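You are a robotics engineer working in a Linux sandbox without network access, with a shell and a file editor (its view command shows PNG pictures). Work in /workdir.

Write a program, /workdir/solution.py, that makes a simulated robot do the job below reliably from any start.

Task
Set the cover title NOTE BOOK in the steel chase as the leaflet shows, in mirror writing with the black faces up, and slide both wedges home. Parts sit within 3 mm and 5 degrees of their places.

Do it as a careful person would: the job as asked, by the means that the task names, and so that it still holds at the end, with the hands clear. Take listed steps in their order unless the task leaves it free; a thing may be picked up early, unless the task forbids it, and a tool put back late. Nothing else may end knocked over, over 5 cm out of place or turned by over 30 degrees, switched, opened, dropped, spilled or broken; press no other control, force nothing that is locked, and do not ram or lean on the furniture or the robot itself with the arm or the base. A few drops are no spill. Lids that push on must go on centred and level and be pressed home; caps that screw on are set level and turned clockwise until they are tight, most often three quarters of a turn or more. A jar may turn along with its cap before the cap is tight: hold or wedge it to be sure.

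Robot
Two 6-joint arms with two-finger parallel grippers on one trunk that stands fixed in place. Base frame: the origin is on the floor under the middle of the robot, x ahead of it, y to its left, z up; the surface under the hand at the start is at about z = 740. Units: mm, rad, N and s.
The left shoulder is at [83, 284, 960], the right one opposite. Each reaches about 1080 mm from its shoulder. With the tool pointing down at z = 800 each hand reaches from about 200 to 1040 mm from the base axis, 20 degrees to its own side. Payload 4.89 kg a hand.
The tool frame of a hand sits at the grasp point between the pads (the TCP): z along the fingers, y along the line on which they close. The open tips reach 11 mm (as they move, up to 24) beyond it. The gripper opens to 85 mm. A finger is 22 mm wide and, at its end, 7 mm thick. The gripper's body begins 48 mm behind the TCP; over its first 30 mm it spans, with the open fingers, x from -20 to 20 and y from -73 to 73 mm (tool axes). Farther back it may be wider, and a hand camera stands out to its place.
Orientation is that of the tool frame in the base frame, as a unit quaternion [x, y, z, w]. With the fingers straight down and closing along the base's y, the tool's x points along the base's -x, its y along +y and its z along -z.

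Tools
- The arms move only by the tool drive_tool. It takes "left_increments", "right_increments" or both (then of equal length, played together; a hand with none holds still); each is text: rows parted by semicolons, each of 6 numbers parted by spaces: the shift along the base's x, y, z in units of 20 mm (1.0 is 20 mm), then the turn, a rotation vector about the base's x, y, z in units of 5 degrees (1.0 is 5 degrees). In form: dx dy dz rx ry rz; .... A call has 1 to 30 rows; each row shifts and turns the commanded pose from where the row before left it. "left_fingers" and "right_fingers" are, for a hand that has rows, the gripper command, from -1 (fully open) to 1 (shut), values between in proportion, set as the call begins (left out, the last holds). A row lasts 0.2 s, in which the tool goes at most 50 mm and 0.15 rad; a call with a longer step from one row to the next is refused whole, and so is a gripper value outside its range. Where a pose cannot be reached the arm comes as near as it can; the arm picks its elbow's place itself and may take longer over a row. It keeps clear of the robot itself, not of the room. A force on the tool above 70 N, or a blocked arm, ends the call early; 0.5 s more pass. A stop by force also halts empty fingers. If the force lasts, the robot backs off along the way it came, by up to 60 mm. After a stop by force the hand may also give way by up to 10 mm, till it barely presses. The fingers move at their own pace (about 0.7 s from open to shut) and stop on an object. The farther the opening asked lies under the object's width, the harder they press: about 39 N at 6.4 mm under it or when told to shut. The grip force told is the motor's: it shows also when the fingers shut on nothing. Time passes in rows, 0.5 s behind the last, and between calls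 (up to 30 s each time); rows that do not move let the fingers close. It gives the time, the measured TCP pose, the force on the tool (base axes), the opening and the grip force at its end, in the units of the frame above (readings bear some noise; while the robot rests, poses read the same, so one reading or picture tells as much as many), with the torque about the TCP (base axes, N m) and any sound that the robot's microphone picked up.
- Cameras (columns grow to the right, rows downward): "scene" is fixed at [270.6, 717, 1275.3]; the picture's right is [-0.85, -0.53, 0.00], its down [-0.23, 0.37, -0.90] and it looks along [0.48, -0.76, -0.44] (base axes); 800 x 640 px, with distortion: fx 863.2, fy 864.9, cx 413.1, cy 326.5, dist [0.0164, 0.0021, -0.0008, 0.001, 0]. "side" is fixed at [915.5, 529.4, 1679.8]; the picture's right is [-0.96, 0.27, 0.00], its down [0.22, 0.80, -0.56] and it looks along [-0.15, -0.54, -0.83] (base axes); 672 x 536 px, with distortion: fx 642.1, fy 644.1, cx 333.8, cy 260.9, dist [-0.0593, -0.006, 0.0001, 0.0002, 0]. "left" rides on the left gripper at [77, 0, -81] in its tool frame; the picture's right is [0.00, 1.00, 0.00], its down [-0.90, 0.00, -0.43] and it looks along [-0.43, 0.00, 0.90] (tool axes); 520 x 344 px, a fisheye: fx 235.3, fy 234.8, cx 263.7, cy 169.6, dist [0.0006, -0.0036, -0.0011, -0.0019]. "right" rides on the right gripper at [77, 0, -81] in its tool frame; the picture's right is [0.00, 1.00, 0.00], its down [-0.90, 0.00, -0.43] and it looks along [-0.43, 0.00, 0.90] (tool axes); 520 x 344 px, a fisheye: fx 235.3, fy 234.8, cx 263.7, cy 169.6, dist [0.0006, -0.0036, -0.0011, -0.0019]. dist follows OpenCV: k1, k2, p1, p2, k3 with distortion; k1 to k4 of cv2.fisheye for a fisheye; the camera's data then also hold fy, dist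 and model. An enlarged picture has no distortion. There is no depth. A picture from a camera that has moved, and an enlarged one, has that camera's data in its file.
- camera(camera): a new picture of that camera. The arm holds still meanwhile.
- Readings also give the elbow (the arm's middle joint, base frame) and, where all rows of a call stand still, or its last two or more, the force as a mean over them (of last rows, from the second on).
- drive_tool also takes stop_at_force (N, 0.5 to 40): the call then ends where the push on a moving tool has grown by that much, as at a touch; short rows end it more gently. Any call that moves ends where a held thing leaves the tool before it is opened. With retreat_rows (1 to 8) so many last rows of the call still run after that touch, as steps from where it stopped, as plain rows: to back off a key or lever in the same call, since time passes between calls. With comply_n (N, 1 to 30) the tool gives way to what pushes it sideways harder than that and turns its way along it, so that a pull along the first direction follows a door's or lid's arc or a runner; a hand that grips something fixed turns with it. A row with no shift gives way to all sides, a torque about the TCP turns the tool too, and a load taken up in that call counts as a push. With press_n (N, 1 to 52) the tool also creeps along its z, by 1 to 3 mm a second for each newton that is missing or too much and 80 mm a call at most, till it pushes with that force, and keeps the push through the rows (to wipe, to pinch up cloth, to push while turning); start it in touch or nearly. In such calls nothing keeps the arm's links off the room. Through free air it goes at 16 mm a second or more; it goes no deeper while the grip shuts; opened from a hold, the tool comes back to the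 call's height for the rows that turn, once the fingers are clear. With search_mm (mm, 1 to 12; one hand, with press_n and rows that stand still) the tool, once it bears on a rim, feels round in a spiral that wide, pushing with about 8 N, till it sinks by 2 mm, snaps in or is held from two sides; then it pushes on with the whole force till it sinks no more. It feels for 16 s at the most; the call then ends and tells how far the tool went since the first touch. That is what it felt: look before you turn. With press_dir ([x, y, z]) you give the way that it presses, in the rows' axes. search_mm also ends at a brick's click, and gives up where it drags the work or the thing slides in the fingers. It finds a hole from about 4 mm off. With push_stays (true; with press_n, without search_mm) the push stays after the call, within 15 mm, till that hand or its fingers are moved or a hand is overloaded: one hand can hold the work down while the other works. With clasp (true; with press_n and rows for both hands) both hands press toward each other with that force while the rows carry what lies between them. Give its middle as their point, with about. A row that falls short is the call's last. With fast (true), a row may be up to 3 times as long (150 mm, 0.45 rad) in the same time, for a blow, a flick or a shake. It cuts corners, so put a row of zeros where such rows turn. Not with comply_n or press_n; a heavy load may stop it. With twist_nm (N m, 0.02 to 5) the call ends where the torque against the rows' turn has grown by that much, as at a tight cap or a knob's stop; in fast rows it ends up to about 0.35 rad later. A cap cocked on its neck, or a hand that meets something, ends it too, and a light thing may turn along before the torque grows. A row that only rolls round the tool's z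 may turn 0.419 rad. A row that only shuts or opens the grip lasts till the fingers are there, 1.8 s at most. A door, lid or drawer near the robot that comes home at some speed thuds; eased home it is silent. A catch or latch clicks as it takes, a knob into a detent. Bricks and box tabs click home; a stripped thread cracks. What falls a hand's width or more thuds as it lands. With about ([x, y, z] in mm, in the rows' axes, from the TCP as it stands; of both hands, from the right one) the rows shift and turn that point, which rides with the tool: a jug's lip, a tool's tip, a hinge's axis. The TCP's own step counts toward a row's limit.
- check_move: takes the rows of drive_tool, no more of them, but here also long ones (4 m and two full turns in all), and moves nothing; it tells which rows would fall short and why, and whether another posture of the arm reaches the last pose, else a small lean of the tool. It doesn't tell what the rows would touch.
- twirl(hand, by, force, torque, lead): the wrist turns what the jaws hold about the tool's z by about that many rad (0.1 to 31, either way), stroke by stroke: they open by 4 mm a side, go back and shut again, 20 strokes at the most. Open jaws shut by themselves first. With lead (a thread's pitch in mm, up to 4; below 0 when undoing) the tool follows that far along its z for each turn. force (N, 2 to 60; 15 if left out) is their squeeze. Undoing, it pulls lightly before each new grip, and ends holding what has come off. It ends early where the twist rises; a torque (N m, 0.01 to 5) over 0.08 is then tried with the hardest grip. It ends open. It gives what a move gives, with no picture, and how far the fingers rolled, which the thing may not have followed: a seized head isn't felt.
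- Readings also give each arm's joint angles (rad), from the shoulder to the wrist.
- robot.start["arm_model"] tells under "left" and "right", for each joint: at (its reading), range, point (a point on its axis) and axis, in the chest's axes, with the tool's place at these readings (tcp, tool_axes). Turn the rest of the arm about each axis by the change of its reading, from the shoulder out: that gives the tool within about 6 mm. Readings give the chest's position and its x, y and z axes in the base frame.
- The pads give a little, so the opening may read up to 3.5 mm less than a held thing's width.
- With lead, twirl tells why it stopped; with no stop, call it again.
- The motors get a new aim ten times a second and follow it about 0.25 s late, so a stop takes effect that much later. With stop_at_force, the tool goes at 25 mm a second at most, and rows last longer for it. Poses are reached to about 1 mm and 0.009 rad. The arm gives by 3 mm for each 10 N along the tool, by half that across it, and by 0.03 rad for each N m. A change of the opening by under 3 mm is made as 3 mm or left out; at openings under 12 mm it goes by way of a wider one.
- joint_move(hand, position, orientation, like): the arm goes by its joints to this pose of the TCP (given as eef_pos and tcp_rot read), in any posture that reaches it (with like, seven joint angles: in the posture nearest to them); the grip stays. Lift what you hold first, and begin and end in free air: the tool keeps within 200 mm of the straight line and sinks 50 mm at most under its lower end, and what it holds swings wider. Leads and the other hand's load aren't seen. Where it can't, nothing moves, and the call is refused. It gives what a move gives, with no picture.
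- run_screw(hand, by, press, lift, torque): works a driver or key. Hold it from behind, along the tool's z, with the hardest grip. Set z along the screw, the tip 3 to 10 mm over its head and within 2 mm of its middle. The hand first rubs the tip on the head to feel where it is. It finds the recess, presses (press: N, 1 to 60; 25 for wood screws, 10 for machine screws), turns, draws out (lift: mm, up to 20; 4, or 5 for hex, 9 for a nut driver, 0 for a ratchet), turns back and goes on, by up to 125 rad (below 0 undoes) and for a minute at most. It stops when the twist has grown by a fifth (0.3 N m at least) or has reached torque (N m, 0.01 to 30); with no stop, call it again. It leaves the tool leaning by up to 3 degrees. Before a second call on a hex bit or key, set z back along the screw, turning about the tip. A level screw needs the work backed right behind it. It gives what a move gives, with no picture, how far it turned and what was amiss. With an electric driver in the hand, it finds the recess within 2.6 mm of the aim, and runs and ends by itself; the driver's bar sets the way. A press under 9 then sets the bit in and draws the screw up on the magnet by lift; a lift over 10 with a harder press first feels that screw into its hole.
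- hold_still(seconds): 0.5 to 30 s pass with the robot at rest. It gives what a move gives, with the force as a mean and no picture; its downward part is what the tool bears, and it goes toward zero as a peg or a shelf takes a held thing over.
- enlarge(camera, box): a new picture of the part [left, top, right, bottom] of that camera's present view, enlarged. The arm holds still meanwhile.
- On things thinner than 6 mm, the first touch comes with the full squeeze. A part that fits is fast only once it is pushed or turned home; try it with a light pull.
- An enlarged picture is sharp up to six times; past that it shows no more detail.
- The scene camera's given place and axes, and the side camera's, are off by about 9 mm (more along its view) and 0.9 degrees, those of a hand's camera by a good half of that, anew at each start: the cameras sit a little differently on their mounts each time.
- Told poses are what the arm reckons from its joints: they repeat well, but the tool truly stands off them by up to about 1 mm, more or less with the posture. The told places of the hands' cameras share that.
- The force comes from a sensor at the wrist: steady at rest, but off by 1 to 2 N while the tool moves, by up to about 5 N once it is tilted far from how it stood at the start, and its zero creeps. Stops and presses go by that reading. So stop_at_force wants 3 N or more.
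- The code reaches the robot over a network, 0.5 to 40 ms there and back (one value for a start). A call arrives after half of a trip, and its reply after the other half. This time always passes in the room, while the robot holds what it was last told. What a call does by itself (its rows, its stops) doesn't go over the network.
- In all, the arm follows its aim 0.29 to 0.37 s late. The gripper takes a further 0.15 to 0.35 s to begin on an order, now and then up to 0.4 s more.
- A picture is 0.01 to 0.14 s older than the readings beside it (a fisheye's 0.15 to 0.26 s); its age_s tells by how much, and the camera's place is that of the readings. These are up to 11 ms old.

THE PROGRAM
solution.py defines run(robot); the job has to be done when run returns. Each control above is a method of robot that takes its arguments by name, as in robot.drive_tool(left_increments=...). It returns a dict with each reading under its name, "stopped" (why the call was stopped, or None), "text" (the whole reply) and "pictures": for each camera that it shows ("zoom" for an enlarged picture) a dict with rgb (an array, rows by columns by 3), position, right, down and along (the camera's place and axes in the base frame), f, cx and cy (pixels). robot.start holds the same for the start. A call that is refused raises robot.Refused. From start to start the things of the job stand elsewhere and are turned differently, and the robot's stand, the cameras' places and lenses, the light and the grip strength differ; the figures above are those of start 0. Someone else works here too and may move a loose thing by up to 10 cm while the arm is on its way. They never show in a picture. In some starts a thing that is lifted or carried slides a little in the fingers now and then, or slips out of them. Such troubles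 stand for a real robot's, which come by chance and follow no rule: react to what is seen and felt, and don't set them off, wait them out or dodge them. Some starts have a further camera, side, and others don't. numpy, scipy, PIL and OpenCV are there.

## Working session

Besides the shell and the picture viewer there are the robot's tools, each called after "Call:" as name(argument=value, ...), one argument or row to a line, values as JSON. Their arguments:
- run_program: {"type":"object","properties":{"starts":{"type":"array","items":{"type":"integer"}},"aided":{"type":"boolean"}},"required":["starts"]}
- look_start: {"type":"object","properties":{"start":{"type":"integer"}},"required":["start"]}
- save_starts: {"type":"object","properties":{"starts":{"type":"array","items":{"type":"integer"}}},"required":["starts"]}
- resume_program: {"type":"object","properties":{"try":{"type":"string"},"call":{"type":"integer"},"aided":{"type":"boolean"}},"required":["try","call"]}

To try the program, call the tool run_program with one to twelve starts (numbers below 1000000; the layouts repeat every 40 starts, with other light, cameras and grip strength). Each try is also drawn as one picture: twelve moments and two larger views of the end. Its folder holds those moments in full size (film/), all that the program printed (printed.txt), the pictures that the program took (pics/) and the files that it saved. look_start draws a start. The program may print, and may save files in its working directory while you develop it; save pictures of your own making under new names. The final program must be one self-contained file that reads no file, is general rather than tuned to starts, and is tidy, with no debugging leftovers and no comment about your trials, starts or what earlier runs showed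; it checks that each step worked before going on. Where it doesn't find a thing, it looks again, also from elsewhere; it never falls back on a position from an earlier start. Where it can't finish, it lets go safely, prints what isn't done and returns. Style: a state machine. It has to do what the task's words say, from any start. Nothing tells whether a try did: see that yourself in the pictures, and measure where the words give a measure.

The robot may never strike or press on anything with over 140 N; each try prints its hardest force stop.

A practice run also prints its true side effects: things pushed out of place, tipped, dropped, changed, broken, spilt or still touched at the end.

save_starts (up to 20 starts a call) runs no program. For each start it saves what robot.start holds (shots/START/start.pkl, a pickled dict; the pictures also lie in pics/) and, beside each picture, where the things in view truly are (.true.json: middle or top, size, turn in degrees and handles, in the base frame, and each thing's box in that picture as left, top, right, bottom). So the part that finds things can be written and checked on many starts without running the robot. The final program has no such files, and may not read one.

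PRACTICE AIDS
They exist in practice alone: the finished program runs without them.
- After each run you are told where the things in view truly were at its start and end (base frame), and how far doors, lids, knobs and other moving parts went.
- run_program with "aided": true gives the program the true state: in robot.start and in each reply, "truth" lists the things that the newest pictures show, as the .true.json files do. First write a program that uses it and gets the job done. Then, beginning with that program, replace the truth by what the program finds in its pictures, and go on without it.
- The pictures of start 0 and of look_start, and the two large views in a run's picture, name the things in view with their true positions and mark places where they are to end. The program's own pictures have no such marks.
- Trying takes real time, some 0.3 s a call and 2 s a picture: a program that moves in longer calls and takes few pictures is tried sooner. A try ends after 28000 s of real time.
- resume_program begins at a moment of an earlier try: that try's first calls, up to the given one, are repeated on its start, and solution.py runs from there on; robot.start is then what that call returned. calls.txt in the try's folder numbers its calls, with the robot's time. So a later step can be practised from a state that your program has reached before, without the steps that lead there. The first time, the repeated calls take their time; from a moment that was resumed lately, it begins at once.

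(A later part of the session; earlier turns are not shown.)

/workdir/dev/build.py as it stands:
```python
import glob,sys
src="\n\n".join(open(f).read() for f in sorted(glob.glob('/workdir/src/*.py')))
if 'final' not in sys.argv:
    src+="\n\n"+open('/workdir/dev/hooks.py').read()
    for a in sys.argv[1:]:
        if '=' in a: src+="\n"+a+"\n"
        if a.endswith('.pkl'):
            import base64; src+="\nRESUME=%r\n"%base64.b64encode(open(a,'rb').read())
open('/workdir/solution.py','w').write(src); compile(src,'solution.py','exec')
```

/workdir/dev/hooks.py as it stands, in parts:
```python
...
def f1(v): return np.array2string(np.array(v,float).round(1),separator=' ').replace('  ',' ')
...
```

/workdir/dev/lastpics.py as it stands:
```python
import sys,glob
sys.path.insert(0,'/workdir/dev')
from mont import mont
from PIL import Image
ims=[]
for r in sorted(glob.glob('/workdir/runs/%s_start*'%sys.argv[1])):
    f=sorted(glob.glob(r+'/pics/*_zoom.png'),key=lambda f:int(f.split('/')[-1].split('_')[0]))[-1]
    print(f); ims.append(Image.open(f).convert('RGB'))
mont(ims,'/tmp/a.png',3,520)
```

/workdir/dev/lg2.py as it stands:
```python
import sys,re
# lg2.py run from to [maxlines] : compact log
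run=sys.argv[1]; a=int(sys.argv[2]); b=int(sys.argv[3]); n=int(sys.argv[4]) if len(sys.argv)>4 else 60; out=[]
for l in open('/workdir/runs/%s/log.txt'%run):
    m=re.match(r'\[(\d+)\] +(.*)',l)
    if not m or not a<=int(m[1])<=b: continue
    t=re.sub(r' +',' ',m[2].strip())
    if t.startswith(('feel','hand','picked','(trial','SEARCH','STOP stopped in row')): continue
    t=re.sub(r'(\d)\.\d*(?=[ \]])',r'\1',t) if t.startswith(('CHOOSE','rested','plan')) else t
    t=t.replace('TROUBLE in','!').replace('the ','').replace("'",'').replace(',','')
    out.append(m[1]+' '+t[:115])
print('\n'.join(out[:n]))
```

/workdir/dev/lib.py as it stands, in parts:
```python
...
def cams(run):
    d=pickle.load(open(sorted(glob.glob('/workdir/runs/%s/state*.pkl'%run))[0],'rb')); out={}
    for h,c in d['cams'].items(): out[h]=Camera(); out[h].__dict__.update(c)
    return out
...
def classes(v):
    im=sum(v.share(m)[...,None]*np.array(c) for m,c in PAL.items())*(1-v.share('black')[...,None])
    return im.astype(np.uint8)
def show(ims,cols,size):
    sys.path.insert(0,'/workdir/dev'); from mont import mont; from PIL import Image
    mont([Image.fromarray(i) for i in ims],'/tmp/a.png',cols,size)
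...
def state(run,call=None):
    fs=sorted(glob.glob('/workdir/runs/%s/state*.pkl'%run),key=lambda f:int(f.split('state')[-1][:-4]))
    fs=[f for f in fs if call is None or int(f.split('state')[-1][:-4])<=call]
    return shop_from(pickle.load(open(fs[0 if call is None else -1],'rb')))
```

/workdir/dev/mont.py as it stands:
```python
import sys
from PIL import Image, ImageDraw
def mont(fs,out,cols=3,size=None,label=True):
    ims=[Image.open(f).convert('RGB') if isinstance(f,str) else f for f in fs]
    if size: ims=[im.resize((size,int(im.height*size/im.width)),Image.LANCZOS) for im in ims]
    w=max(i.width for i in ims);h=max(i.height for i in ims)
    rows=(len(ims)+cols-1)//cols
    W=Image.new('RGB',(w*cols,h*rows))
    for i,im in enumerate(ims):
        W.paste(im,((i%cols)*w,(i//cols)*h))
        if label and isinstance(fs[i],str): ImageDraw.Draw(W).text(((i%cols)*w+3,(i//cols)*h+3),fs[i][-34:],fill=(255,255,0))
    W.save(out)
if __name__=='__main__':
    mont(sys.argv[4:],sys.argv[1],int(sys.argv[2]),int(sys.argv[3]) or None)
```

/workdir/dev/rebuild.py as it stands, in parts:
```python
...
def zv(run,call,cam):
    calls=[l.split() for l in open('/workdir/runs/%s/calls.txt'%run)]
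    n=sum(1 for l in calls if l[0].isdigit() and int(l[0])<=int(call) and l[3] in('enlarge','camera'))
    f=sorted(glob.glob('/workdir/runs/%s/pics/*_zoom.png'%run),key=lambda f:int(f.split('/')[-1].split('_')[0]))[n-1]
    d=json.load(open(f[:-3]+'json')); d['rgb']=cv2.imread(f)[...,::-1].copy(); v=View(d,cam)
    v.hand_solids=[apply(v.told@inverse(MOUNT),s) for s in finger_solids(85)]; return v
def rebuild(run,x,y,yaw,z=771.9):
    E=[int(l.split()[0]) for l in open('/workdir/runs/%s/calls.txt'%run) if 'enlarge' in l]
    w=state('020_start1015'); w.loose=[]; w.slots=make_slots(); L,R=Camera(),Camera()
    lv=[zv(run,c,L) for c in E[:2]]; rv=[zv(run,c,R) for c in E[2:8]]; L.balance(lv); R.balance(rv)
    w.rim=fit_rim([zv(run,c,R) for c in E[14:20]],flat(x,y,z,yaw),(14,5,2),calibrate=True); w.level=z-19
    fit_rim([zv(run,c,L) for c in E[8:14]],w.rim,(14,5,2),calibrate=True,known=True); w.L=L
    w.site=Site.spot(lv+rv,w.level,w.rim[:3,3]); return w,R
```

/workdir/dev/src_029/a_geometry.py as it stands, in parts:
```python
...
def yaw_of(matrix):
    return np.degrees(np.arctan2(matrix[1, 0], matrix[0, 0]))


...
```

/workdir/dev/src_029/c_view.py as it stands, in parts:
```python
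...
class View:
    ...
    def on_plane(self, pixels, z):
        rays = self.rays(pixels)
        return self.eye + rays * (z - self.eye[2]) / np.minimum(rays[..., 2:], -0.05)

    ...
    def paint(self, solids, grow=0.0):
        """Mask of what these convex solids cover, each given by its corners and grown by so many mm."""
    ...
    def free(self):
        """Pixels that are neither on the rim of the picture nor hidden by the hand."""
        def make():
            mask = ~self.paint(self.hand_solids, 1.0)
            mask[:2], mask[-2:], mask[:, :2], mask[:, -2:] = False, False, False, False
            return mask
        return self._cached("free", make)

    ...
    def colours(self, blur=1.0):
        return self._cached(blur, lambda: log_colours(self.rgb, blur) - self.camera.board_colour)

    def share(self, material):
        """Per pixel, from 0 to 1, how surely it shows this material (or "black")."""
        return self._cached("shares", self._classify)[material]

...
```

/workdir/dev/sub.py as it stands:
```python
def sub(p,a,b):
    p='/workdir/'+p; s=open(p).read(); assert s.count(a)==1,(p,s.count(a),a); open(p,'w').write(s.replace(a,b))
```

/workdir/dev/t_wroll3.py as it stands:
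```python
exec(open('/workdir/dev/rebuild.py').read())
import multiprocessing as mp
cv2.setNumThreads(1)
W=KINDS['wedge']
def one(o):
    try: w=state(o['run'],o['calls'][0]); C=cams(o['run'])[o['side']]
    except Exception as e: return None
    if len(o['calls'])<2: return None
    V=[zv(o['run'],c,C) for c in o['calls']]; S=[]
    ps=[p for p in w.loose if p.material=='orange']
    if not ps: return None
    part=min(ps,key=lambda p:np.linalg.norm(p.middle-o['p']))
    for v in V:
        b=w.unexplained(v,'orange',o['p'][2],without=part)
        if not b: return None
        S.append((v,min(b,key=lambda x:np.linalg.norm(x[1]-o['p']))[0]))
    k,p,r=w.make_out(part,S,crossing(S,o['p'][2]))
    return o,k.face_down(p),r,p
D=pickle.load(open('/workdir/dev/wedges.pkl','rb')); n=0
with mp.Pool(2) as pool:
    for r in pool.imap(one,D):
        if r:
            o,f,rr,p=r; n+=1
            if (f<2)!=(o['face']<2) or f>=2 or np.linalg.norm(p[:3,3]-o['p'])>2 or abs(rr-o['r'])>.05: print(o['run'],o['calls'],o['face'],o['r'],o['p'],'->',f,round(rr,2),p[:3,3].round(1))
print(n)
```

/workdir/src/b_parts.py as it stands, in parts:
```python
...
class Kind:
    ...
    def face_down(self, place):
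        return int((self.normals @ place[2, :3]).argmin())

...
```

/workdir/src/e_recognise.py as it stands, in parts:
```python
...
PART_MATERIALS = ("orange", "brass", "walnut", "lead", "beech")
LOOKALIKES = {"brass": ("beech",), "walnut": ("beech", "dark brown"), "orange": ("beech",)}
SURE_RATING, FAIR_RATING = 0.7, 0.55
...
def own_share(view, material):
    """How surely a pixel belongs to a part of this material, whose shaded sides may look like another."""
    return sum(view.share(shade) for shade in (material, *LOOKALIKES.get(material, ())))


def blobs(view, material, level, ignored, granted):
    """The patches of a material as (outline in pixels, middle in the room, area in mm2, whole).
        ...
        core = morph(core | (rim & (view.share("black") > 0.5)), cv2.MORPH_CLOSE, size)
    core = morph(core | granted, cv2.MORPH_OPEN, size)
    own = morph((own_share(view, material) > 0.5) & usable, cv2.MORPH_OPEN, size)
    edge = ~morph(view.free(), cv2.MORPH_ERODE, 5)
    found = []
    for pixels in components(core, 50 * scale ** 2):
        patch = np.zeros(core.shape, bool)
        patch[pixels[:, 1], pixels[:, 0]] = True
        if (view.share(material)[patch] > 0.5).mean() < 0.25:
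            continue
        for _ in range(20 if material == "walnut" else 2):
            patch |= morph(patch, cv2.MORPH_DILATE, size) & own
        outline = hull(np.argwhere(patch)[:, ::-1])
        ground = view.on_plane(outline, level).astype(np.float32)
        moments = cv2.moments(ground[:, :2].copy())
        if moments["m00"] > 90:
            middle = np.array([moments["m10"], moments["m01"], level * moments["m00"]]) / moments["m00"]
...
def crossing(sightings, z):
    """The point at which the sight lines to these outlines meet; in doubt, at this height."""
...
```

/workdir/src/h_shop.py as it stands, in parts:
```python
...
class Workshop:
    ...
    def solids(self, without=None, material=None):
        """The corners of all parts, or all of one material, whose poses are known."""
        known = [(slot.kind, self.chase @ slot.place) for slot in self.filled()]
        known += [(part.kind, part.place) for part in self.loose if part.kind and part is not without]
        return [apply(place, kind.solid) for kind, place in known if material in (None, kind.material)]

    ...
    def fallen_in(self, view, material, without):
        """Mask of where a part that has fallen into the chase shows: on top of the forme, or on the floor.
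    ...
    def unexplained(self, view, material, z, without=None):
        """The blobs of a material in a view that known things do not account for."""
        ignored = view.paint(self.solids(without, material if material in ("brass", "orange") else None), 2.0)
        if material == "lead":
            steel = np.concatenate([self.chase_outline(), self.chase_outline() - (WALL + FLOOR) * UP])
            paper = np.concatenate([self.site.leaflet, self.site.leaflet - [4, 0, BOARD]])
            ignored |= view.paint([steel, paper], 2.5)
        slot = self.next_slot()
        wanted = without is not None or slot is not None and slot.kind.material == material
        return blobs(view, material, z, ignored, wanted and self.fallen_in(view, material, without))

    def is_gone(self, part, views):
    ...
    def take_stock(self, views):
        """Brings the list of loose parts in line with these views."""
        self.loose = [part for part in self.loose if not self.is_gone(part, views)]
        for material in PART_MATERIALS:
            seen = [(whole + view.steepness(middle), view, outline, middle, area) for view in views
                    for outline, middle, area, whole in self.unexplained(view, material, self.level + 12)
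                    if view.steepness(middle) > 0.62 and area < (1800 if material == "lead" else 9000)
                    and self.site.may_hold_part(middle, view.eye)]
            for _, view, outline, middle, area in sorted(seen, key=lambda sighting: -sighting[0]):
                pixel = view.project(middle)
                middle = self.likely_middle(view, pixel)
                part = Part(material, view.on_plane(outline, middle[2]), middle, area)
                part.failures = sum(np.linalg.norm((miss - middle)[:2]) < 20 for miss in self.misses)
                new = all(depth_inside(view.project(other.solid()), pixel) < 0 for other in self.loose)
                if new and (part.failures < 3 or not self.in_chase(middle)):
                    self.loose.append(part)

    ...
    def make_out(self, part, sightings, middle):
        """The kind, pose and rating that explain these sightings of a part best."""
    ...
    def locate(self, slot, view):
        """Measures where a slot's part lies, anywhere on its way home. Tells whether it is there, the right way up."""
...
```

Call:
resume_program(
  try="029_start2016",
  call=701,
)

```text
start 2016: the program ran to its end; ended at 1763 s after 80 calls; force stops 0; side effects: none; picture: runs/030_start2016/film.png
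truly, at the start (base frame, mm): steel chase middle [831.0, -120.0, 761.0], turned -90.0 degrees; long beech bar middle [937.0, -422.0, 761.0], turned 94.0 degrees; short beech block middle [720.0, -278.0, 761.0], turned 139.0 degrees; lead spacer middle [676.0, -5.0, 749.0], turned -54.0 degrees; brass letter e middle [856.0, 263.0, 764.0], turned -48.0 degrees; brass letter t middle [960.0, 111.0, 764.0], turned -17.0 degrees; brass letter o middle [915.0, 107.0, 764.0], turned 34.0 degrees; brass letter n middle [739.0, 253.0, 764.0], turned -54.0 degrees; lead spacer middle [916.0, 261.0, 761.0], turned 148.0 degrees; brass letter k middle [1010.0, -25.0, 764.0], turned 55.0 degrees; brass letter o middle [1001.0, 160.0, 764.0], turned 155.0 degrees; brass letter o middle [717.0, 56.0, 764.0], turned -122.0 degrees; brass letter b middle [856.0, 90.0, 764.0], turned 96.0 degrees; brass line rule middle [858.0, -449.0, 764.0], turned 178.0 degrees; short tapered stick middle [732.0, -451.0, 761.0], turned -172.0 degrees; long tapered stick middle [860.0, -360.0, 761.0], turned -90.0 degrees
truly, at the end (base frame, mm): steel chase middle [831.0, -120.0, 761.0], turned -90.0 degrees; long beech bar middle [886.0, -101.0, 768.0], turned -90.0 degrees; short beech block middle [847.0, -50.0, 768.0], turned 90.0 degrees; lead spacer middle [864.0, -73.0, 768.0], turned 90.0 degrees; brass letter e middle [864.0, -90.0, 771.0], turned -90.0 degrees; brass letter t middle [864.0, -109.0, 771.0], turned -90.0 degrees; brass letter o middle [830.0, -116.0, 771.0], turned -90.0 degrees; brass letter n middle [864.0, -155.0, 771.0], turned -90.0 degrees; lead spacer middle [830.0, -73.0, 768.0], turned -90.0 degrees; brass letter k middle [830.0, -93.0, 771.0], turned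 -90.0 degrees; brass letter o middle [830.0, -138.0, 771.0], turned 90.0 degrees; brass letter o middle [864.0, -131.0, 771.0], turned -90.0 degrees; brass letter b middle [830.0, -159.0, 771.0], turned -90.0 degrees; brass line rule middle [847.0, -116.0, 771.0], turned -90.0 degrees; short tapered stick middle [857.0, -179.0, 768.0], turned -90.0 degrees; long tapered stick middle [797.0, -101.0, 768.0], turned -90.0 degrees
The forme is set and locked.
```

```bash
cd /workdir && export OMP_NUM_THREADS=1 OPENBLAS_NUM_THREADS=1 && grep -v "   at " runs/030_start2016/log.txt | cut -c1-140; grep "at wedge" runs/030_start2016/log.txt | tail -3; python3 dev/lastpics.py 030
```

```text
[2]    NOT at wedge r0.99 [ 0. -0.] 0.0deg 
[4]    NOT at wedge r1.00 [ 0. -0.] 0.0deg 
[6]    NOT at wedge r0.99 [ 0. -0.] 0.0deg 
[8]    NOT at wedge r1.00 [ 0. -0.] 0.0deg 
[8] CHOOSE 16 wedge [ 858.8 -194.9 769.9] e 1
[12]    (trial)
[12]    rec 2 r wedge r0.67 [ 852.1 -194.6 770.6] yaw 7 face 2 tilt 90 low 759.9 
[14]    (trial)
[14]    rec 3 r wedge r0.64 [ 851.2 -193.5 770.6] yaw -2 face 2 tilt 90 low 759.9 
[16]    (trial)
[16]    rec 4 r wedge r0.65 [ 850.5 -193.9 772.4] yaw 3 face 0 tilt 172 low 759.9 
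[16]    stock +[('wa', 829, -196, 316)] 
[16]    plan right face 0 merit 1.22 w 30.0 open 38 lean 8 tip [ 0.  5.8 -6. ]
[21] TROUBLE in pick : the arm did not get there: None
[26]    stock  -[('wa', 829, -196, 316)]
[26]    SEARCH
[26] CHOOSE 16 wedge [ 850.5 -193.9 772.4] e 4
[30]    (trial)
[30]    rec 2 r wedge r0.75 [ 854.6 -194.6 773.2] yaw 3 face 0 tilt 168 low 759.9 
[30]    plan right face 0 merit 1.30 w 21.6 open 30 lean 3 tip [-2.7 0. -8. ]
[34]    picked 21.1
[35]    STOP stopped in row 5 (right hand): the held thing left the tool; the commanded pose is now the measured one
[35] TROUBLE in carry : the part slipped out of the fingers
[40]    stock +[('or', 808, -244, 781)] 
[40]    SEARCH
[40] CHOOSE 16 wedge [ 808.8 -244.5 764.9] e 7
[44]    rec 2 r wedge r0.85 [ 809.2 -243.7 763.6] yaw -174 face 4 tilt 90 low 752.9 
[44]    plan right face 1 merit 1.66 w 30.0 open 44 lean 45 tip [ 0. -3.9 2. ]
[48]    picked 29.9
[52]    rested [ 809.3 -315.7 762.9]
[52] CHOOSE 16 wedge [ 809.3 -315.7 762.9] e 8
[56]    rec 2 r wedge r0.96 [ 809.3 -315.7 762.9] yaw 31 face 1 tilt 0 low 752.9 
[56]    plan right face None merit 2.64 w 30.0 open 44 lean 0 tip [ 0.  1.9 -6. ]
[60]    picked 29.9
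[62]    hand 
[70]    push wedge v 0
[77]    push wedge v 0
[80] END calls 80 pics 21 sim 1762.6 real 179 cpu 28 troubles 2
[72]    at wedge r1.00 [-4. 38.7] 0.0deg 
[79]    at wedge r0.99 [-0.8 0. ] 0.0deg 
[79]    at wedge r1.00 [-0.2 -1. ] 0.0deg 
/workdir/runs/030_start2016/pics/843_zoom.png
```

View /tmp/a.png

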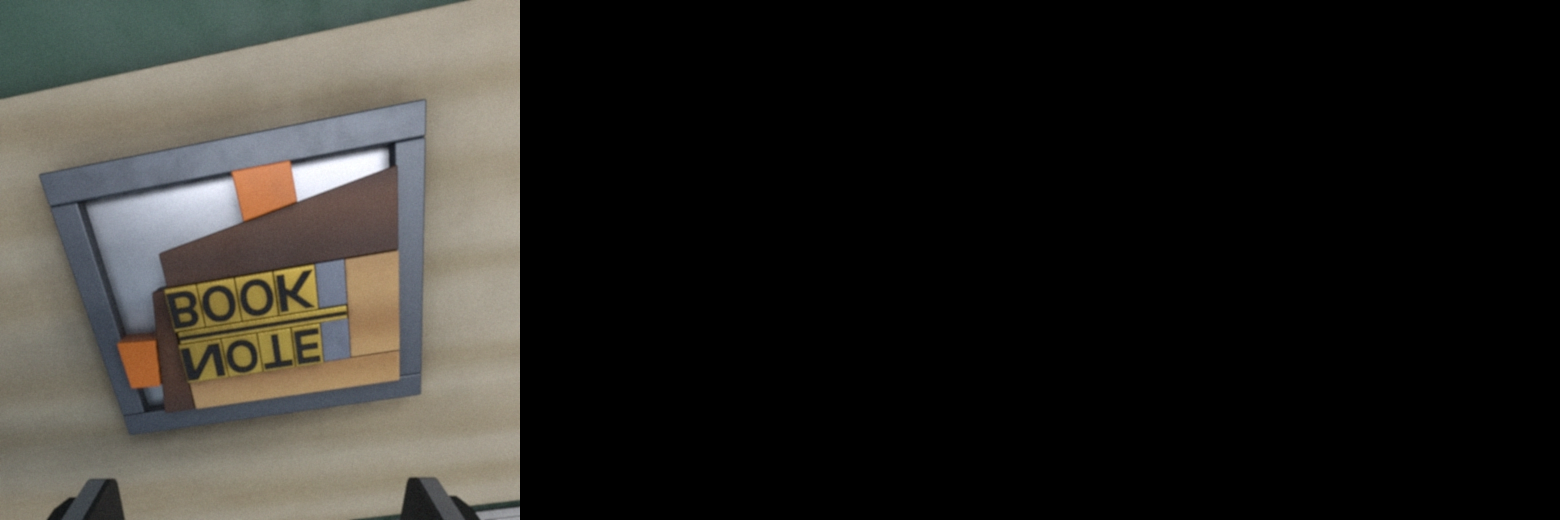

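```bash
cd /workdir && export OMP_NUM_THREADS=1 OPENBLAS_NUM_THREADS=1 && python3 dev/lg2.py 028_start2011 560 760 70 | cut -c1-150; cat src/c_view.py | sed -n 1,128p
```

```text
560 push long stick v 1
562 at long stick r0.96 [1.9 0.6] 0.0deg | T stick d[-0.6 0.7 0.8] yaw+0.4 tilt 0
566 push long stick u 2
568 at block r0.80 [-0. 0.5] 0.0deg | T block d[-0.9 0.2 0.8] yaw+0.2 tilt 0
568 at long stick r0.95 [-0.1 0.4] 0.0deg | T stick d[-0.1 0. 0.8] yaw+0.2 tilt 0
568 CHOOSE 15 wedge [ 894 -322 764] e 1
574 rec 2 r wedge r0.71 [ 899. -322.1 762.8] yaw 79 face 0 tilt 180 low 752.8
574 plan right face None merit 1 w 23 open 38 lean 0 tip [13 0 -6 ]
588 push wedge u 0
590 NOT at wedge r0.67 [65.8 -5.7] -4.9deg
592 NOT at wedge r0.68 [65.8 -5.7] -4.9deg
594 at wedge r0.99 [45.9 -5.4] -5.1deg
598 push wedge u 0
600 at wedge r0.97 [-0.7 0.2] 0.0deg
600 CHOOSE 16 wedge [935 -81 764] e 1
607 stock +[(br 715 -200 110) (le 923 47 227) (le 772 -35 823) (le 925 83 300)]
607 CHOOSE 16 wedge [ 715 -200 764] e 2
613 stock +[(br 723 -204 720) (le 775 12 157) (le 821 59 1230)]
613 CHOOSE 16 wedge [ 723 -204 791] e 3
619 rec 2 r E r0.72 [ 728.5 -201.9 758.2] yaw 1 face 2 tilt 110 low 740.8 | T stick d[-18.4 -2.3 -10.3] yaw-89.1 tilt 0
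621 rec 3 r B r0.68 [ 727.2 -205.9 768.5] yaw 1 face 2 tilt 99 low 752.8 | T stick d[-19.7 -6.4 0.2] yaw-89.2 tilt 0
621 stock +[(br 722 -196 189) (le 672 -156 110) (le 758 -98 328)]
621 CHOOSE 16 wedge [ 723 -196 791] e 4
627 rec 2 r B r0.60 [ 728.8 -199. 768.3] yaw 88 face 2 tilt 79 low 752.8 | T stick d[-16.7 2. 0.6] yaw-2.4 tilt 0
629 rec 3 r B r0.57 [ 728.3 -199.2 767.9] yaw 91 face 2 tilt 82 low 752.8 | T stick d[-17.2 1.8 0.1] yaw+0.7 tilt 0
629 stock +[(br 722 -196 189)] -[(B 728 -199 394)]
629 CHOOSE 16 wedge [ 722 -196 791] e 5
635 stock +[(le 896 -314 101) (le 905 -170 1662) (le 862 -15 1632) (le 914 -2 1202) (le 955 5 1035)] -[(le 672 -156 110
635 CHOOSE 16 wedge [ 727 -205 768] e 6
639 rec 2 r E r0.46 [ 726.5 -204. 778.8] yaw 4 face 0 tilt 151 low 759.8 | T stick d[-20.7 -3.7 9.5] yaw-85.6 tilt 0
649 stock -[(le 758 -98 328) (le 896 -314 101) (le 905 -170 1662)]
649 CHOOSE 16 wedge None e 7
667 stock +[(or 914 -61 418) (br 723 -202 720) (br 931 -66 744) (le 687 162 758) (le 728 178 414) (le 684 -383 963) (le
667 SURVEY [ 657. -641. 983. 203.] level 752.8 27
669 NOT at block r0.78 [-0.2 0.5] 0.0deg | T block d[-1.1 0.4 0.8] yaw+0.4 tilt 0
669 NOT at wedge r0.76 [-0.7 0.2] 0.0deg
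671 NOT at block r0.68 [-0.2 0.5] 0.0deg | T block d[-1.2 0.2 0.8] yaw+0.2 tilt 0
673 CHOOSE 16 wedge [ 724 -202 791] e 20
679 stock +[(br 723 -201 484) (le 718 11 251) (le 863 -44 1706) (le 679 0 337)] -[(le 896 -315 209)]
679 CHOOSE 16 wedge [ 723 -201 791] e 21
683 rec 2 r E r0.47 [ 726.2 -203.8 779.5] yaw 5 face 0 tilt 147 low 759.8 | T stick d[-21.2 -3.5 10.3] yaw-85.1 tilt 0
687 rec 3 r T r0.68 [ 727.5 -205.4 768.6] yaw 0 face 2 tilt 100 low 752.8 | T stick d[-19.4 -5.9 0.3] yaw-89.5 tilt 0
687 stock +[(br 723 -196 174) (le 674 -159 1113)]
687 CHOOSE 16 wedge [ 723 -196 791] e 22
697 rec 2 r O r0.60 [ 729.2 -198.2 767.2] yaw -90 face 4 tilt 79 low 752.8 | T stick d[-16.3 2.8 -0.5] yaw-0.3 tilt 0
697 stock +[(br 723 -206 758) (wa 723 -180 111)] -[(T 727 -205 420) (O 729 -198 457)]
697 CHOOSE 16 wedge [ 723 -180 764] e 23
703 stock +[(br 730 -209 172)] -[(le 905 -172 1597) (le 952 -159 410) (le 802 -70 1593) (le 702 -107 103) (le 853 -55 3
703 CHOOSE 16 wedge [ 730 -209 791] e 24
707 rec 2 r T r0.57 [ 727.7 -203.9 772.6] yaw -51 face 3 tilt 96 low 759.8 | T stick d[-20.8 -2.9 4.4] yaw+39.2 tilt 0
711 rec 3 r B r0.69 [ 726.8 -205.7 768.3] yaw 180 face 4 tilt 99 low 752.8 | T stick d[-20.1 -6.2 0. ] yaw+90.0 tilt 0
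711 stock -[(B 726 -205 394)]
711 DRAG [ 726.8 -205.7 768.3] 2
711 CHOOSE 16 wedge [ 729 -198 767] e 25
717 stock +[(le 860 -53 243) (le 912 -129 189)] -[(O 729 -198 457)]
717 CHOOSE 16 wedge [ 726 -205 768] e 26
723 stock +[(br 724 -202 686) (le 714 -24 915) (le 768 -11 306) (le 679 -73 1483)] -[(le 684 -383 963) (le 730 -388 819
723 CHOOSE 16 wedge [ 724 -202 791] e 27
729 stock +[(le 775 14 401) (le 905 -168 1292) (le 856 -60 175) (le 951 -142 1450)]
729 CHOOSE 16 wedge [914 -61 764] e 28
733 rec 2 r wedge r0.82 [926.9 -70.7 762.8] yaw 142 face 0 tilt 180 low 752.8
733 stock -[(br 931 -66 744) (be 921 -79 104)]
733 plan right face 0 merit 2 w 23 open 38 lean 15 tip [0 0 2]
742 rested [ 554 -151 750]
742 CHOOSE 16 wedge [ 554 -151 750] e 29
746 rec 2 r wedge r0.94 [ 553.9 -150.4 750.8] yaw 1 face 0 tilt 180 low 740.8
746 plan right face None merit 2 w 30 open 44 lean 0 tip [ 0 -1 4 ]
760 push wedge v 0
# ---------------------------------------------------------------- pictures

# Shades of each material as (log R/G, log B/G), counted from the colour of the board.
SHADES = {
    "board": [(0, 0), (0.03, -0.03), (-0.04, 0.06), (-0.09, 0.02)],
    "table": [(-0.24, 0.05), (-0.32, 0.05), (-0.42, 0.11), (-0.27, 0.15)],
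    "grey": [(-0.07, 0.19), (-0.11, 0.24), (-0.14, 0.29), (-0.2, 0.33)],
    "beech": [(0.1, -0.13), (0.15, -0.18), (0.22, -0.28)],
    "walnut": [(0.06, 0.12), (0.13, 0.07), (0.19, 0.0), (0.26, -0.08)],
    "brass": [(0.05, -0.4), (0.09, -0.55), (0.17, -0.5), (0.19, -0.78), (-0.14, -0.33),
              (-0.15, -0.52), (-0.05, -0.75)],
    "orange": [(0.42, -0.42), (0.5, -0.62), (0.56, -0.88)],
}
MATERIALS = list(SHADES)
SOFTNESS = 0.025


def log_colours(rgb, blur):
    """Per pixel: log R/G, log B/G and log G."""
    red, green, blue = cv2.split(np.log(cv2.GaussianBlur(rgb.astype(np.float32), (0, 0), blur) + 4))
    return cv2.merge([red - green, blue - green, green])


def camera_pose(picture):
    axes = np.column_stack([picture["right"], picture["down"], picture["along"]])
    return pose(picture["position"], Rotation.from_matrix(axes).as_matrix())


class Camera:
    """What is learnt about a hand's camera: its mounting error and its colour cast."""

    def __init__(self):
        self.error = np.eye(4)
        self.board_colour = None

    def balance(self, views):
        """Takes the warmest colour that fills much of the views as that of the board."""
        colours = np.concatenate([log_colours(v.rgb, 1.5)[::5, ::5].reshape(-1, 3) for v in views])
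        warmth = colours[:, 0] - 0.5 * colours[:, 1]
        self.board_colour = np.median(colours[np.abs(warmth - np.percentile(warmth, 92)) < 0.08], axis=0)


class View:
    """An enlarged (pinhole) picture of a hand's camera."""

    def __init__(self, picture, camera, hand_solids=()):
        self.rgb, self.camera = picture["rgb"], camera
        self.told = camera_pose(picture)
        self.focal = picture["f"]
        self.middle = np.array([picture["cx"], picture["cy"]]) - 0.5
        self.hand_solids = hand_solids
        self.cache = {}

    @property
    def pose(self):
        return self.told @ self.camera.error

    @property
    def eye(self):
        return self.pose[:3, 3]

    def project(self, points, camera=None):
        camera = self.pose if camera is None else camera
        local = (points - camera[:3, 3]) @ camera[:3, :3]
        return self.middle + self.focal * local[..., :2] / np.maximum(local[..., 2:], 5.0)

    def rays(self, pixels):
        pixels = np.asarray(pixels, float)
        local = np.concatenate([(pixels - self.middle) / self.focal, np.ones_like(pixels[..., :1])], -1)
        return local @ self.pose[:3, :3].T

    def on_plane(self, pixels, z):
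        rays = self.rays(pixels)
        return self.eye + rays * (z - self.eye[2]) / np.minimum(rays[..., 2:], -0.05)

    def scale(self, point):
        """Pixels to the mm at a point."""
        return self.focal / max((point - self.eye) @ self.pose[:3, 2], 20.0)

    def steepness(self, point):
        """1 if it looks straight down on the point, 0 if from its level."""
        return unit(self.eye - point)[2]

    def paint(self, solids, grow=0.0):
        """Mask of what these convex solids cover, each given by its corners and grown by so many mm."""
        mask = np.zeros(self.rgb.shape[:2], np.uint8)
        for corners in solids:
            margin = grow * self.scale(corners.mean(axis=0)) * COMPASS[::5]
            outline = np.clip(hull((self.project(corners)[:, None] + margin).reshape(-1, 2)), -20000, 20000)
            cv2.fillConvexPoly(mask, np.round(outline * 8).astype(np.int32), 1, shift=3)
        return mask > 0

    def _cached(self, key, make):
        if key not in self.cache:
            self.cache[key] = make()
        return self.cache[key]

    def free(self):
        """Pixels that are neither on the rim of the picture nor hidden by the hand."""
        def make():
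            mask = ~self.paint(self.hand_solids, 1.0)
            mask[:2], mask[-2:], mask[:, :2], mask[:, -2:] = False, False, False, False
            return mask
        return self._cached("free", make)

    def shows(self, points):
        return sample(self.free().astype(np.float32), self.project(points)) > 0.9

    def colours(self, blur=1.0):
        return self._cached(blur, lambda: log_colours(self.rgb, blur) - self.camera.board_colour)

    def share(self, material):
        """Per pixel, from 0 to 1, how surely it shows this material (or "black")."""
        return self._cached("shares", self._classify)[material]

    def _classify(self):
        colours = self.colours()
        a, b, light = cv2.split(colours)
        distance = np.array([np.min([np.hypot(a - p, b - q) for p, q in SHADES[m]], axis=0)
                             for m in MATERIALS])
        distance[MATERIALS.index("walnut")] += 0.25 * np.maximum(light + 0.3, 0)
        weight = np.exp((distance.min(axis=0) - distance) / SOFTNESS)
        shares = dict(zip(MATERIALS, weight / weight.sum(axis=0)))
        dark = np.clip((-0.75 - light) / 0.3, 0, 1)
        shares["black"] = (shares["grey"] + shares["walnut"] * (light < -1.1)) * dark
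        shares["lead"] = shares["grey"] * (1 - dark)
        shares["dark brown"] = shares["board"] * np.clip((-0.9 - light) / 0.3, 0, 1) * (a > -0.06)
        return shares
```

```bash
cd /workdir && export OMP_NUM_THREADS=1 OPENBLAS_NUM_THREADS=1 && grep enlarge runs/028_start2011/calls.txt | awk '$1>565 && $1<640 {printf $1" "}'; cat > dev/t_org.py <<'E'
exec(open('/workdir/dev/rebuild.py').read())
run='028_start2011'; C=cams(run); print({h:c.board_colour.round(2) for h,c in C.items()})
ims=[]
for c in (572,574,590,600,603,619):
    try: v=zv(run,c,C['right'])
    except Exception as e: print(c,e); continue
    ims.append((v.rgb,classes(v)))
    m=(v.rgb[...,0]>245)&(v.rgb[...,2]<170)&(v.rgb[...,1]<225)
    if m.sum(): print(c,m.sum(),np.median(v.rgb[m],axis=0),np.median(v.colours()[m],axis=0).round(2))
show([i[0] for i in ims]+[i[1] for i in ims],6,300)
E
python3 dev/t_org.py
```

```text
568 570 572 574 580 590 592 594 600 602 604 607 609 611 613 615 617 619 621 623 625 627 629 631 633 635 637 639 {'left': array([ 0.11, -0.21,  5.34], dtype=float32), 'right': array([ 0.02, -0.14,  5.48], dtype=float32)}
572 17156 [255. 197. 104.] [ 0.23 -0.48 -0.17]
574 12647 [255. 158.  70.] [ 0.45 -0.64 -0.39]
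590 6836 [255. 212. 131.] [ 0.16 -0.32 -0.11]
600 4090 [254. 215. 149.] [ 0.14 -0.2  -0.09]
603 41594 [255. 210. 105.] [ 0.17 -0.53 -0.11]
619 16998 [255. 213. 110.] [ 0.16 -0.51 -0.1 ]
```

View /tmp/a.png

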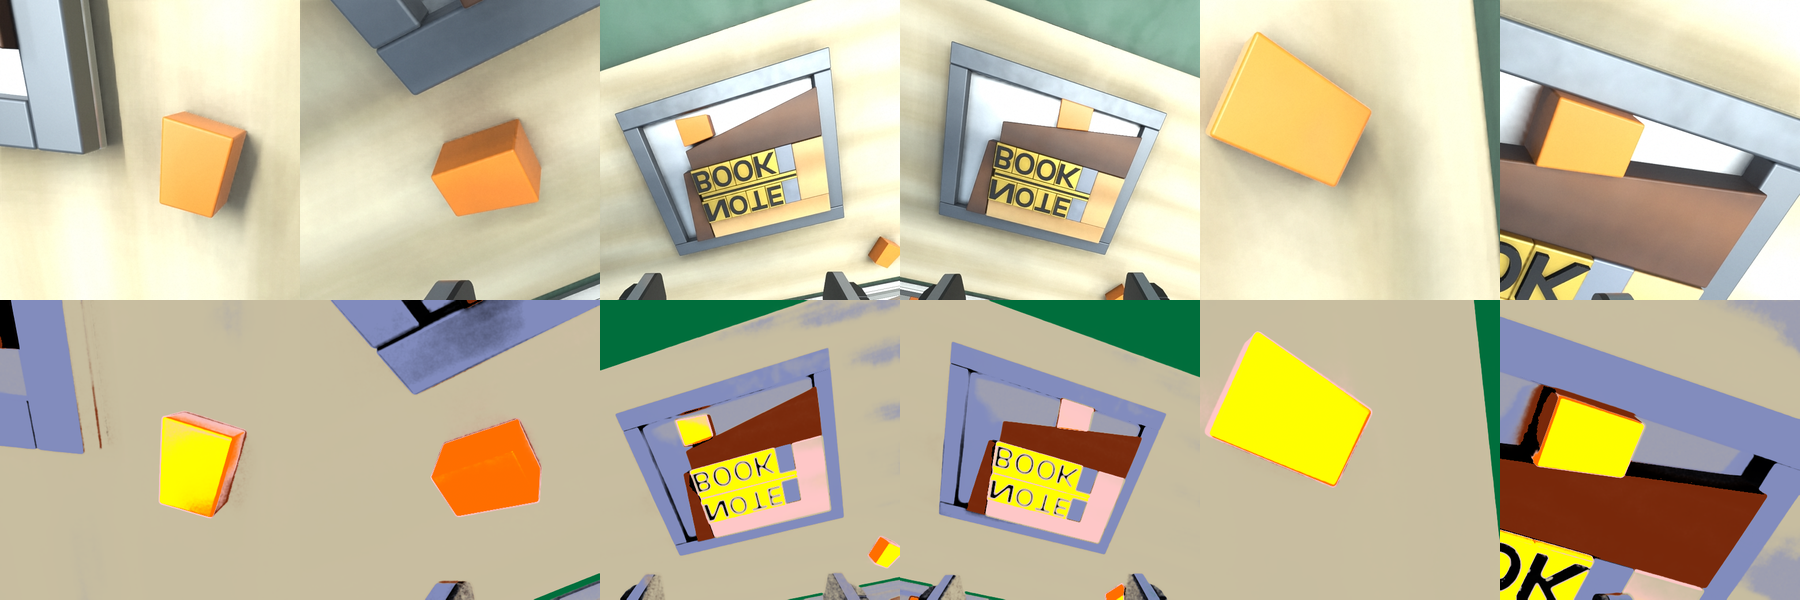

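```bash
cd /workdir && export OMP_NUM_THREADS=1 OPENBLAS_NUM_THREADS=1 && python3 - <<'E'
import sys; sys.path.insert(0,'dev')
from sub import sub
sub('src/c_view.py','''        shares["dark brown"] =''','''        shares["washed out"] = shares["brass"] * (self.rgb[..., 0] > 248)  # orange looks so when its red is clipped
        shares["dark brown"] =''')
sub('src/e_recognise.py','''"orange": ("beech",)}''','''"orange": ("beech", "washed out")}''')
sub('src/e_recognise.py','''        if (view.share(material)[patch] > 0.5).mean() < 0.25:''','''        if (own_share(view, material)[patch] > 0.5).mean() < 0.25:''')
sub('src/h_shop.py','''        return blobs(view, material, z, ignored, wanted and self.fallen_in(view, material, without))
''','''        granted = wanted and self.fallen_in(view, material, without)
        if material == "orange" and slot is not None and slot.is_wedge:
            granted |= (view.share("washed out") > 0.5) & view.free() & ~view.paint(self.solids(without), 3.0)
        return blobs(view, material, z, ignored, granted)
''')
sub('src/h_shop.py','''        for material in PART_MATERIALS:
            seen''','''        missing = {slot.kind.material for slot in self.slots if slot.place is None}
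        for material in (material for material in PART_MATERIALS if material in missing):
            seen''')
E
awk 'length>120' src/*.py
cat > dev/t_org2.py <<'E'
exec(open('/workdir/dev/rebuild.py').read())
run='028_start2011'; C=cams(run)['right']
for st,calls in ((568,(572,574)),(600,(602,604)),(729,(731,733))):
    w=state(run,st); V=[zv(run,c,C) for c in calls]
    part=min([p for p in w.loose if p.material=='orange'],key=lambda p:np.linalg.norm(p.middle-V[0].on_plane(np.array([260.,260.]),764)))
    S=[]
    for v in V:
        b=w.unexplained(v,'orange',764,without=part); print('  blobs',[(f1(x[1]),int(x[2])) for x in b])
        if b: S.append((v,min(b,key=lambda x:np.linalg.norm(x[1]-part.middle))[0]))
    if len(S)==2:
        k,p,r=w.make_out(part,S,crossing(S,764)); print(calls,k.face_down(p),round(r,2),f1(p[:3,3]),yaw_of(p))
w=state(run,600); w.loose=[]
for cs in ((600,),(605,607),(609,611,613),(617,619,621)):
    w.take_stock([zv(run,c,C) for c in cs]); print(cs,[(p.material,f1(p.middle)) for p in w.loose])
w=state(run,600); s=w.slots[-2]; s.place=s.landings[0]; s.stirred=True; print(w.locate(s,zv(run,590,C)),f1((s.place-s.home)[:3,3]))
E
python3 dev/t_org2.py; python3 dev/t_wroll3.py | tail -14
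```

```text
  blobs [('[ 897.2 -323.  764. ]', 833)]
  blobs [('[ 900.5 -323.3 764. ]', 1236)]
(572, 574) 1 0.87 [ 898.7 -322.7 762.8] 79.07950217832496
  blobs [('[927.5 -70.8 764. ]', 723)]
  blobs [('[926.9 -70.8 764. ]', 757), ('[1013.1 -79.6 764. ]', 93), ('[1044.7 -122.7 764. ]', 94), ('[1078.5 -164.7 764. ]', 174), ('[1012.9 -216.5 764. ]', 137)]
(602, 604) 1 0.85 [926.5 -70.7 762.8] 142.4841339562251
  blobs [('[927.2 -69.5 764. ]', 951)]
  blobs [('[926.2 -72.1 764. ]', 977)]
(731, 733) 0 0.89 [926.8 -70.7 762.8] 142.23931429885315
(600,) [('orange', '[920.3 -82.4 764.8]')]
(605, 607) [('orange', '[926.7 -70.7 764.8]')]
(609, 611, 613) [('orange', '[926.7 -70.7 764.8]')]
(617, 619, 621) [('orange', '[926.7 -70.7 764.8]')]
True [46.8 5.8 0. ]
014_start16 [622, 624] 5 0.69 [ 777.9 -102.   770. ] -> 5 0.69 [ 777.5 -102.   775.9]
014_start16 [660, 662] 0 0.79 [615.5 -45.1 751. ] -> 1 1.02 [615.8 -45.  751. ]
014_start21 [475, 477] 1 0.82 [ 851.5 -340.3  763. ] -> 1 0.9 [ 851.5 -340.1  763. ]
014_start25 [596, 598] 0 0.75 [678.  142.6 763.2] -> 0 0.84 [678.  142.6 763.2]
014_start25 [628, 630] 0 0.85 [ 810.6 -224.7  763.2] -> 0 0.91 [ 810.5 -224.6  763.2]
014_start25 [648, 650] 0 0.82 [ 715.8 -254.5  763.2] -> 0 0.87 [ 715.7 -254.4  763.2]
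014_start27 [532, 534] 5 0.69 [ 576.9 -150.9  770.2] -> 5 0.69 [ 577.6 -156.4  767.9]
017_start411 [555, 557] 4 0.84 [ 852.7 -389.3  763.9] -> 4 0.84 [ 852.7 -389.3  763.9]
018_start784 [842, 844] 5 0.66 [ 805.5 -399.2  759.1] -> 0 0.82 [ 804.6 -397.3  763.4]
021_start1404 [25, 27] 0 0.9 [ 751.2 -131.2  762.9] -> 1 0.78 [ 795.8 -223.6  762.9]
028_start2011 [572, 574] 0 0.71 [ 899.  -322.1  762.8] -> 1 0.87 [ 898.7 -322.7  762.8]
028_start2011 [731, 733] 0 0.82 [926.9 -70.7 762.8] -> 0 0.89 [926.8 -70.7 762.8]
028_start2011 [744, 746] 0 0.94 [ 553.9 -150.4  750.8] -> 0 1.02 [ 553.9 -150.5  750.8]
120
```

```bash
cd /workdir && python3 dev/build.py
```

```text
(no output)
```

Call:
run_program(
  starts=[2011,2016],
)

```text
start 2011: the program ran to its end; ended at 1235 s after 625 calls; force stops 0; side effects: none; picture: runs/031_start2011/film.png
truly, at the start (base frame, mm): steel chase middle [781.0, -220.0, 761.0], turned -90.0 degrees; long beech bar middle [957.0, -541.0, 761.0], turned 157.0 degrees; short beech block middle [637.0, -293.0, 749.0], turned -176.0 degrees; lead spacer middle [753.0, 19.0, 761.0], turned 18.0 degrees; brass letter e middle [960.0, 76.0, 764.0], turned -113.0 degrees; brass letter t middle [852.0, 16.0, 764.0], turned -116.0 degrees; brass letter o middle [880.0, 94.0, 764.0], turned 148.0 degrees; brass letter n middle [634.0, 66.0, 752.0], turned -127.0 degrees; lead spacer middle [779.0, 172.0, 761.0], turned 89.0 degrees; brass letter k middle [882.0, -26.0, 764.0], turned 100.0 degrees; brass letter o middle [812.0, -84.0, 764.0], turned 25.0 degrees; brass letter o middle [674.0, -87.0, 764.0], turned -96.0 degrees; brass letter b middle [814.0, 81.0, 764.0], turned 145.0 degrees; brass line rule middle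 [871.0, -460.0, 764.0], turned -90.0 degrees; short tapered stick middle [709.0, -536.0, 761.0], turned -106.0 degrees; long tapered stick middle [810.0, -460.0, 761.0], turned -90.0 degrees
truly, at the end (base frame, mm): steel chase middle [781.0, -220.0, 761.0], turned -90.0 degrees; long beech bar middle [836.0, -202.0, 768.0], turned -90.0 degrees; short beech block middle [797.0, -150.0, 768.0], turned -90.0 degrees; lead spacer middle [813.0, -173.0, 768.0], turned -90.0 degrees; brass letter e middle [813.0, -190.0, 771.0], turned -90.0 degrees; brass letter t middle [813.0, -209.0, 771.0], turned -90.0 degrees; brass letter o middle [780.0, -216.0, 771.0], turned 90.0 degrees; brass letter n middle [813.0, -255.0, 771.0], turned -90.0 degrees; lead spacer middle [780.0, -173.0, 768.0], turned 90.0 degrees; brass letter k middle [780.0, -193.0, 771.0], turned -90.0 degrees; brass letter o middle [813.0, -231.0, 771.0], turned -90.0 degrees; brass letter o middle [780.0, -238.0, 771.0], turned -90.0 degrees; brass letter b middle [780.0, -259.0, 771.0], turned -90.0 degrees; brass line rule middle [797.0, -216.0, 771.0], turned 90.0 degrees; short tapered stick middle [807.0, -279.0, 768.0], turned -90.0 degrees; long tapered stick middle [747.0, -201.0, 768.0], turned -90.0 degrees
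The forme is set and locked.

start 2016: the program ran to its end; ended at 1600 s after 707 calls; force stops 0; side effects: none; picture: runs/031_start2016/film.png
truly, at the start (base frame, mm): steel chase middle [831.0, -120.0, 761.0], turned -90.0 degrees; long beech bar middle [937.0, -422.0, 761.0], turned 94.0 degrees; short beech block middle [720.0, -278.0, 761.0], turned 139.0 degrees; lead spacer middle [676.0, -5.0, 749.0], turned -54.0 degrees; brass letter e middle [856.0, 263.0, 764.0], turned -48.0 degrees; brass letter t middle [960.0, 111.0, 764.0], turned -17.0 degrees; brass letter o middle [915.0, 107.0, 764.0], turned 34.0 degrees; brass letter n middle [739.0, 253.0, 764.0], turned -54.0 degrees; lead spacer middle [916.0, 261.0, 761.0], turned 148.0 degrees; brass letter k middle [1010.0, -25.0, 764.0], turned 55.0 degrees; brass letter o middle [1001.0, 160.0, 764.0], turned 155.0 degrees; brass letter o middle [717.0, 56.0, 764.0], turned -122.0 degrees; brass letter b middle [856.0, 90.0, 764.0], turned 96.0 degrees; brass line rule middle [858.0, -449.0, 764.0], turned 178.0 degrees; short tapered stick middle [732.0, -451.0, 761.0], turned -172.0 degrees; long tapered stick middle [860.0, -360.0, 761.0], turned -90.0 degrees
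truly, at the end (base frame, mm): steel chase middle [831.0, -120.0, 761.0], turned -90.0 degrees; long beech bar middle [886.0, -101.0, 768.0], turned -90.0 degrees; short beech block middle [846.0, -50.0, 768.0], turned -90.0 degrees; lead spacer middle [864.0, -73.0, 768.0], turned 90.0 degrees; brass letter e middle [864.0, -91.0, 771.0], turned -90.0 degrees; brass letter t middle [864.0, -110.0, 771.0], turned -90.0 degrees; brass letter o middle [830.0, -116.0, 771.0], turned 90.0 degrees; brass letter n middle [864.0, -155.0, 771.0], turned -90.0 degrees; lead spacer middle [830.0, -73.0, 768.0], turned -90.0 degrees; brass letter k middle [830.0, -94.0, 771.0], turned -90.0 degrees; brass letter o middle [830.0, -138.0, 771.0], turned 90.0 degrees; brass letter o middle [864.0, -131.0, 771.0], turned 90.0 degrees; brass letter b middle [830.0, -159.0, 771.0], turned -90.0 degrees; brass line rule middle [847.0, -115.0, 771.0], turned -90.0 degrees; short tapered stick middle [857.0, -179.0, 768.0], turned -90.0 degrees; long tapered stick middle [797.0, -101.0, 768.0], turned -90.0 degrees
The forme is set and locked.
```

```bash
cd /workdir && export OMP_NUM_THREADS=1 OPENBLAS_NUM_THREADS=1 && for s in 2011 2016; do echo == $s; grep -E "wedge|TROUBLE|SEARCH|DRAG|END|SURVEY" runs/031_start$s/log.txt | grep -v "stock" | cut -c1-120 | tail -26; done; python3 dev/build.py final && cp solution.py dev/final_032.py && awk 'length>120' solution.py | wc -l
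```

```text
== 2011
[106]    SEARCH
[121]    SEARCH
[316]    SEARCH
[322]    SEARCH
[328]    SEARCH
[334]    SEARCH
[341]    SEARCH
[545] CHOOSE 15 wedge [ 894.4 -323.3 764.8] e 1
[549]    rec 2 r wedge r0.87 [ 899.1 -321.6 762.8] yaw 79 face 1 tilt 0 low 752.8 
[563]    push wedge u 0
[565]    at wedge r0.99 [46.4 -4.9] -4.7deg 
[569]    push wedge u 1
[571]    at wedge r0.98 [28.5 -3.7] -4.9deg 
[582] TROUBLE in push : the arm did not get there: None
[585]    at wedge r0.93 [-2.2 0.2] 0.0deg 
[585] CHOOSE 16 wedge [926.7 -69.8 764.8] e 1
[590]    rec 2 r wedge r0.73 [926.1 -70.4 762.8] yaw 142 face 1 tilt 0 low 752.8 
[598] CHOOSE 16 wedge [ 780.1 -420.4 762.8] e 2
[602]    rec 2 r wedge r0.96 [ 780.7 -419.6 762.8] yaw 90 face 0 tilt 180 low 752.8 
[616]    push wedge v 0
[618]    at wedge r0.94 [-1.9 0.2] 0.0deg 
[618]    at wedge r1.00 [-3.7 38.1] 0.0deg 
[622]    push wedge v 0
[624]    at wedge r0.92 [-1.8 0.2] 0.0deg 
[624]    at wedge r1.00 [-0.3 -0.8] 0.0deg 
[625] END calls 625 pics 150 sim 1234.9 real 1134 cpu 119 troubles 1
== 2016
[382] TROUBLE in pick : the part slipped out of the fingers
[387]    SEARCH
[508] TROUBLE in pick : the part slipped out of the fingers
[514]    SEARCH
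[618] CHOOSE 15 wedge [891.1 43.6 765.1] e 1
[623]    rec 2 l wedge r0.85 [890.3 45.6 763.1] yaw -131 face 0 tilt 180 low 753.1 
[632] CHOOSE 15 wedge [615.2 -30.3 751.1] e 2
[636]    rec 2 r wedge r1.04 [615.2 -30.7 751.1] yaw 179 face 0 tilt 180 low 741.1 
[650]    push wedge u 0
[652]    at wedge r1.00 [46. -5.6] -6.3deg 
[656]    push wedge u 0
[658]    at wedge r1.00 [-0.8 0.1] 0.0deg 
[658] CHOOSE 16 wedge [979.3 39.7 765.1] e 1
[663]    rec 2 l wedge r0.80 [979.6 40.9 763.1] yaw -157 face 0 tilt 180 low 753.1 
[672] CHOOSE 16 wedge [614.9 -45.2 751.1] e 2
[676]    rec 2 r wedge r1.04 [615.3 -44.9 751.1] yaw -178 face 1 tilt 0 low 741.1 
[690]    push wedge v 0
[692]    at wedge r0.99 [-0.5 0.1] 0.0deg 
[692]    at wedge r1.00 [-4.3 37.5] 0.0deg 
[696]    push wedge v 0
[698]    at wedge r0.99 [-0.5 0.1] 0.0deg 
[698]    at wedge r1.00 [-0.2 -1.1] 0.0deg 
[704]    push wedge u 0
[706]    at wedge r0.99 [-1.  0.1] 0.0deg 
[706]    at wedge r1.00 [-0.2 -1.1] 0.0deg 
[707] END calls 707 pics 148 sim 1600.5 real 1360 cpu 176 troubles 5
0
```

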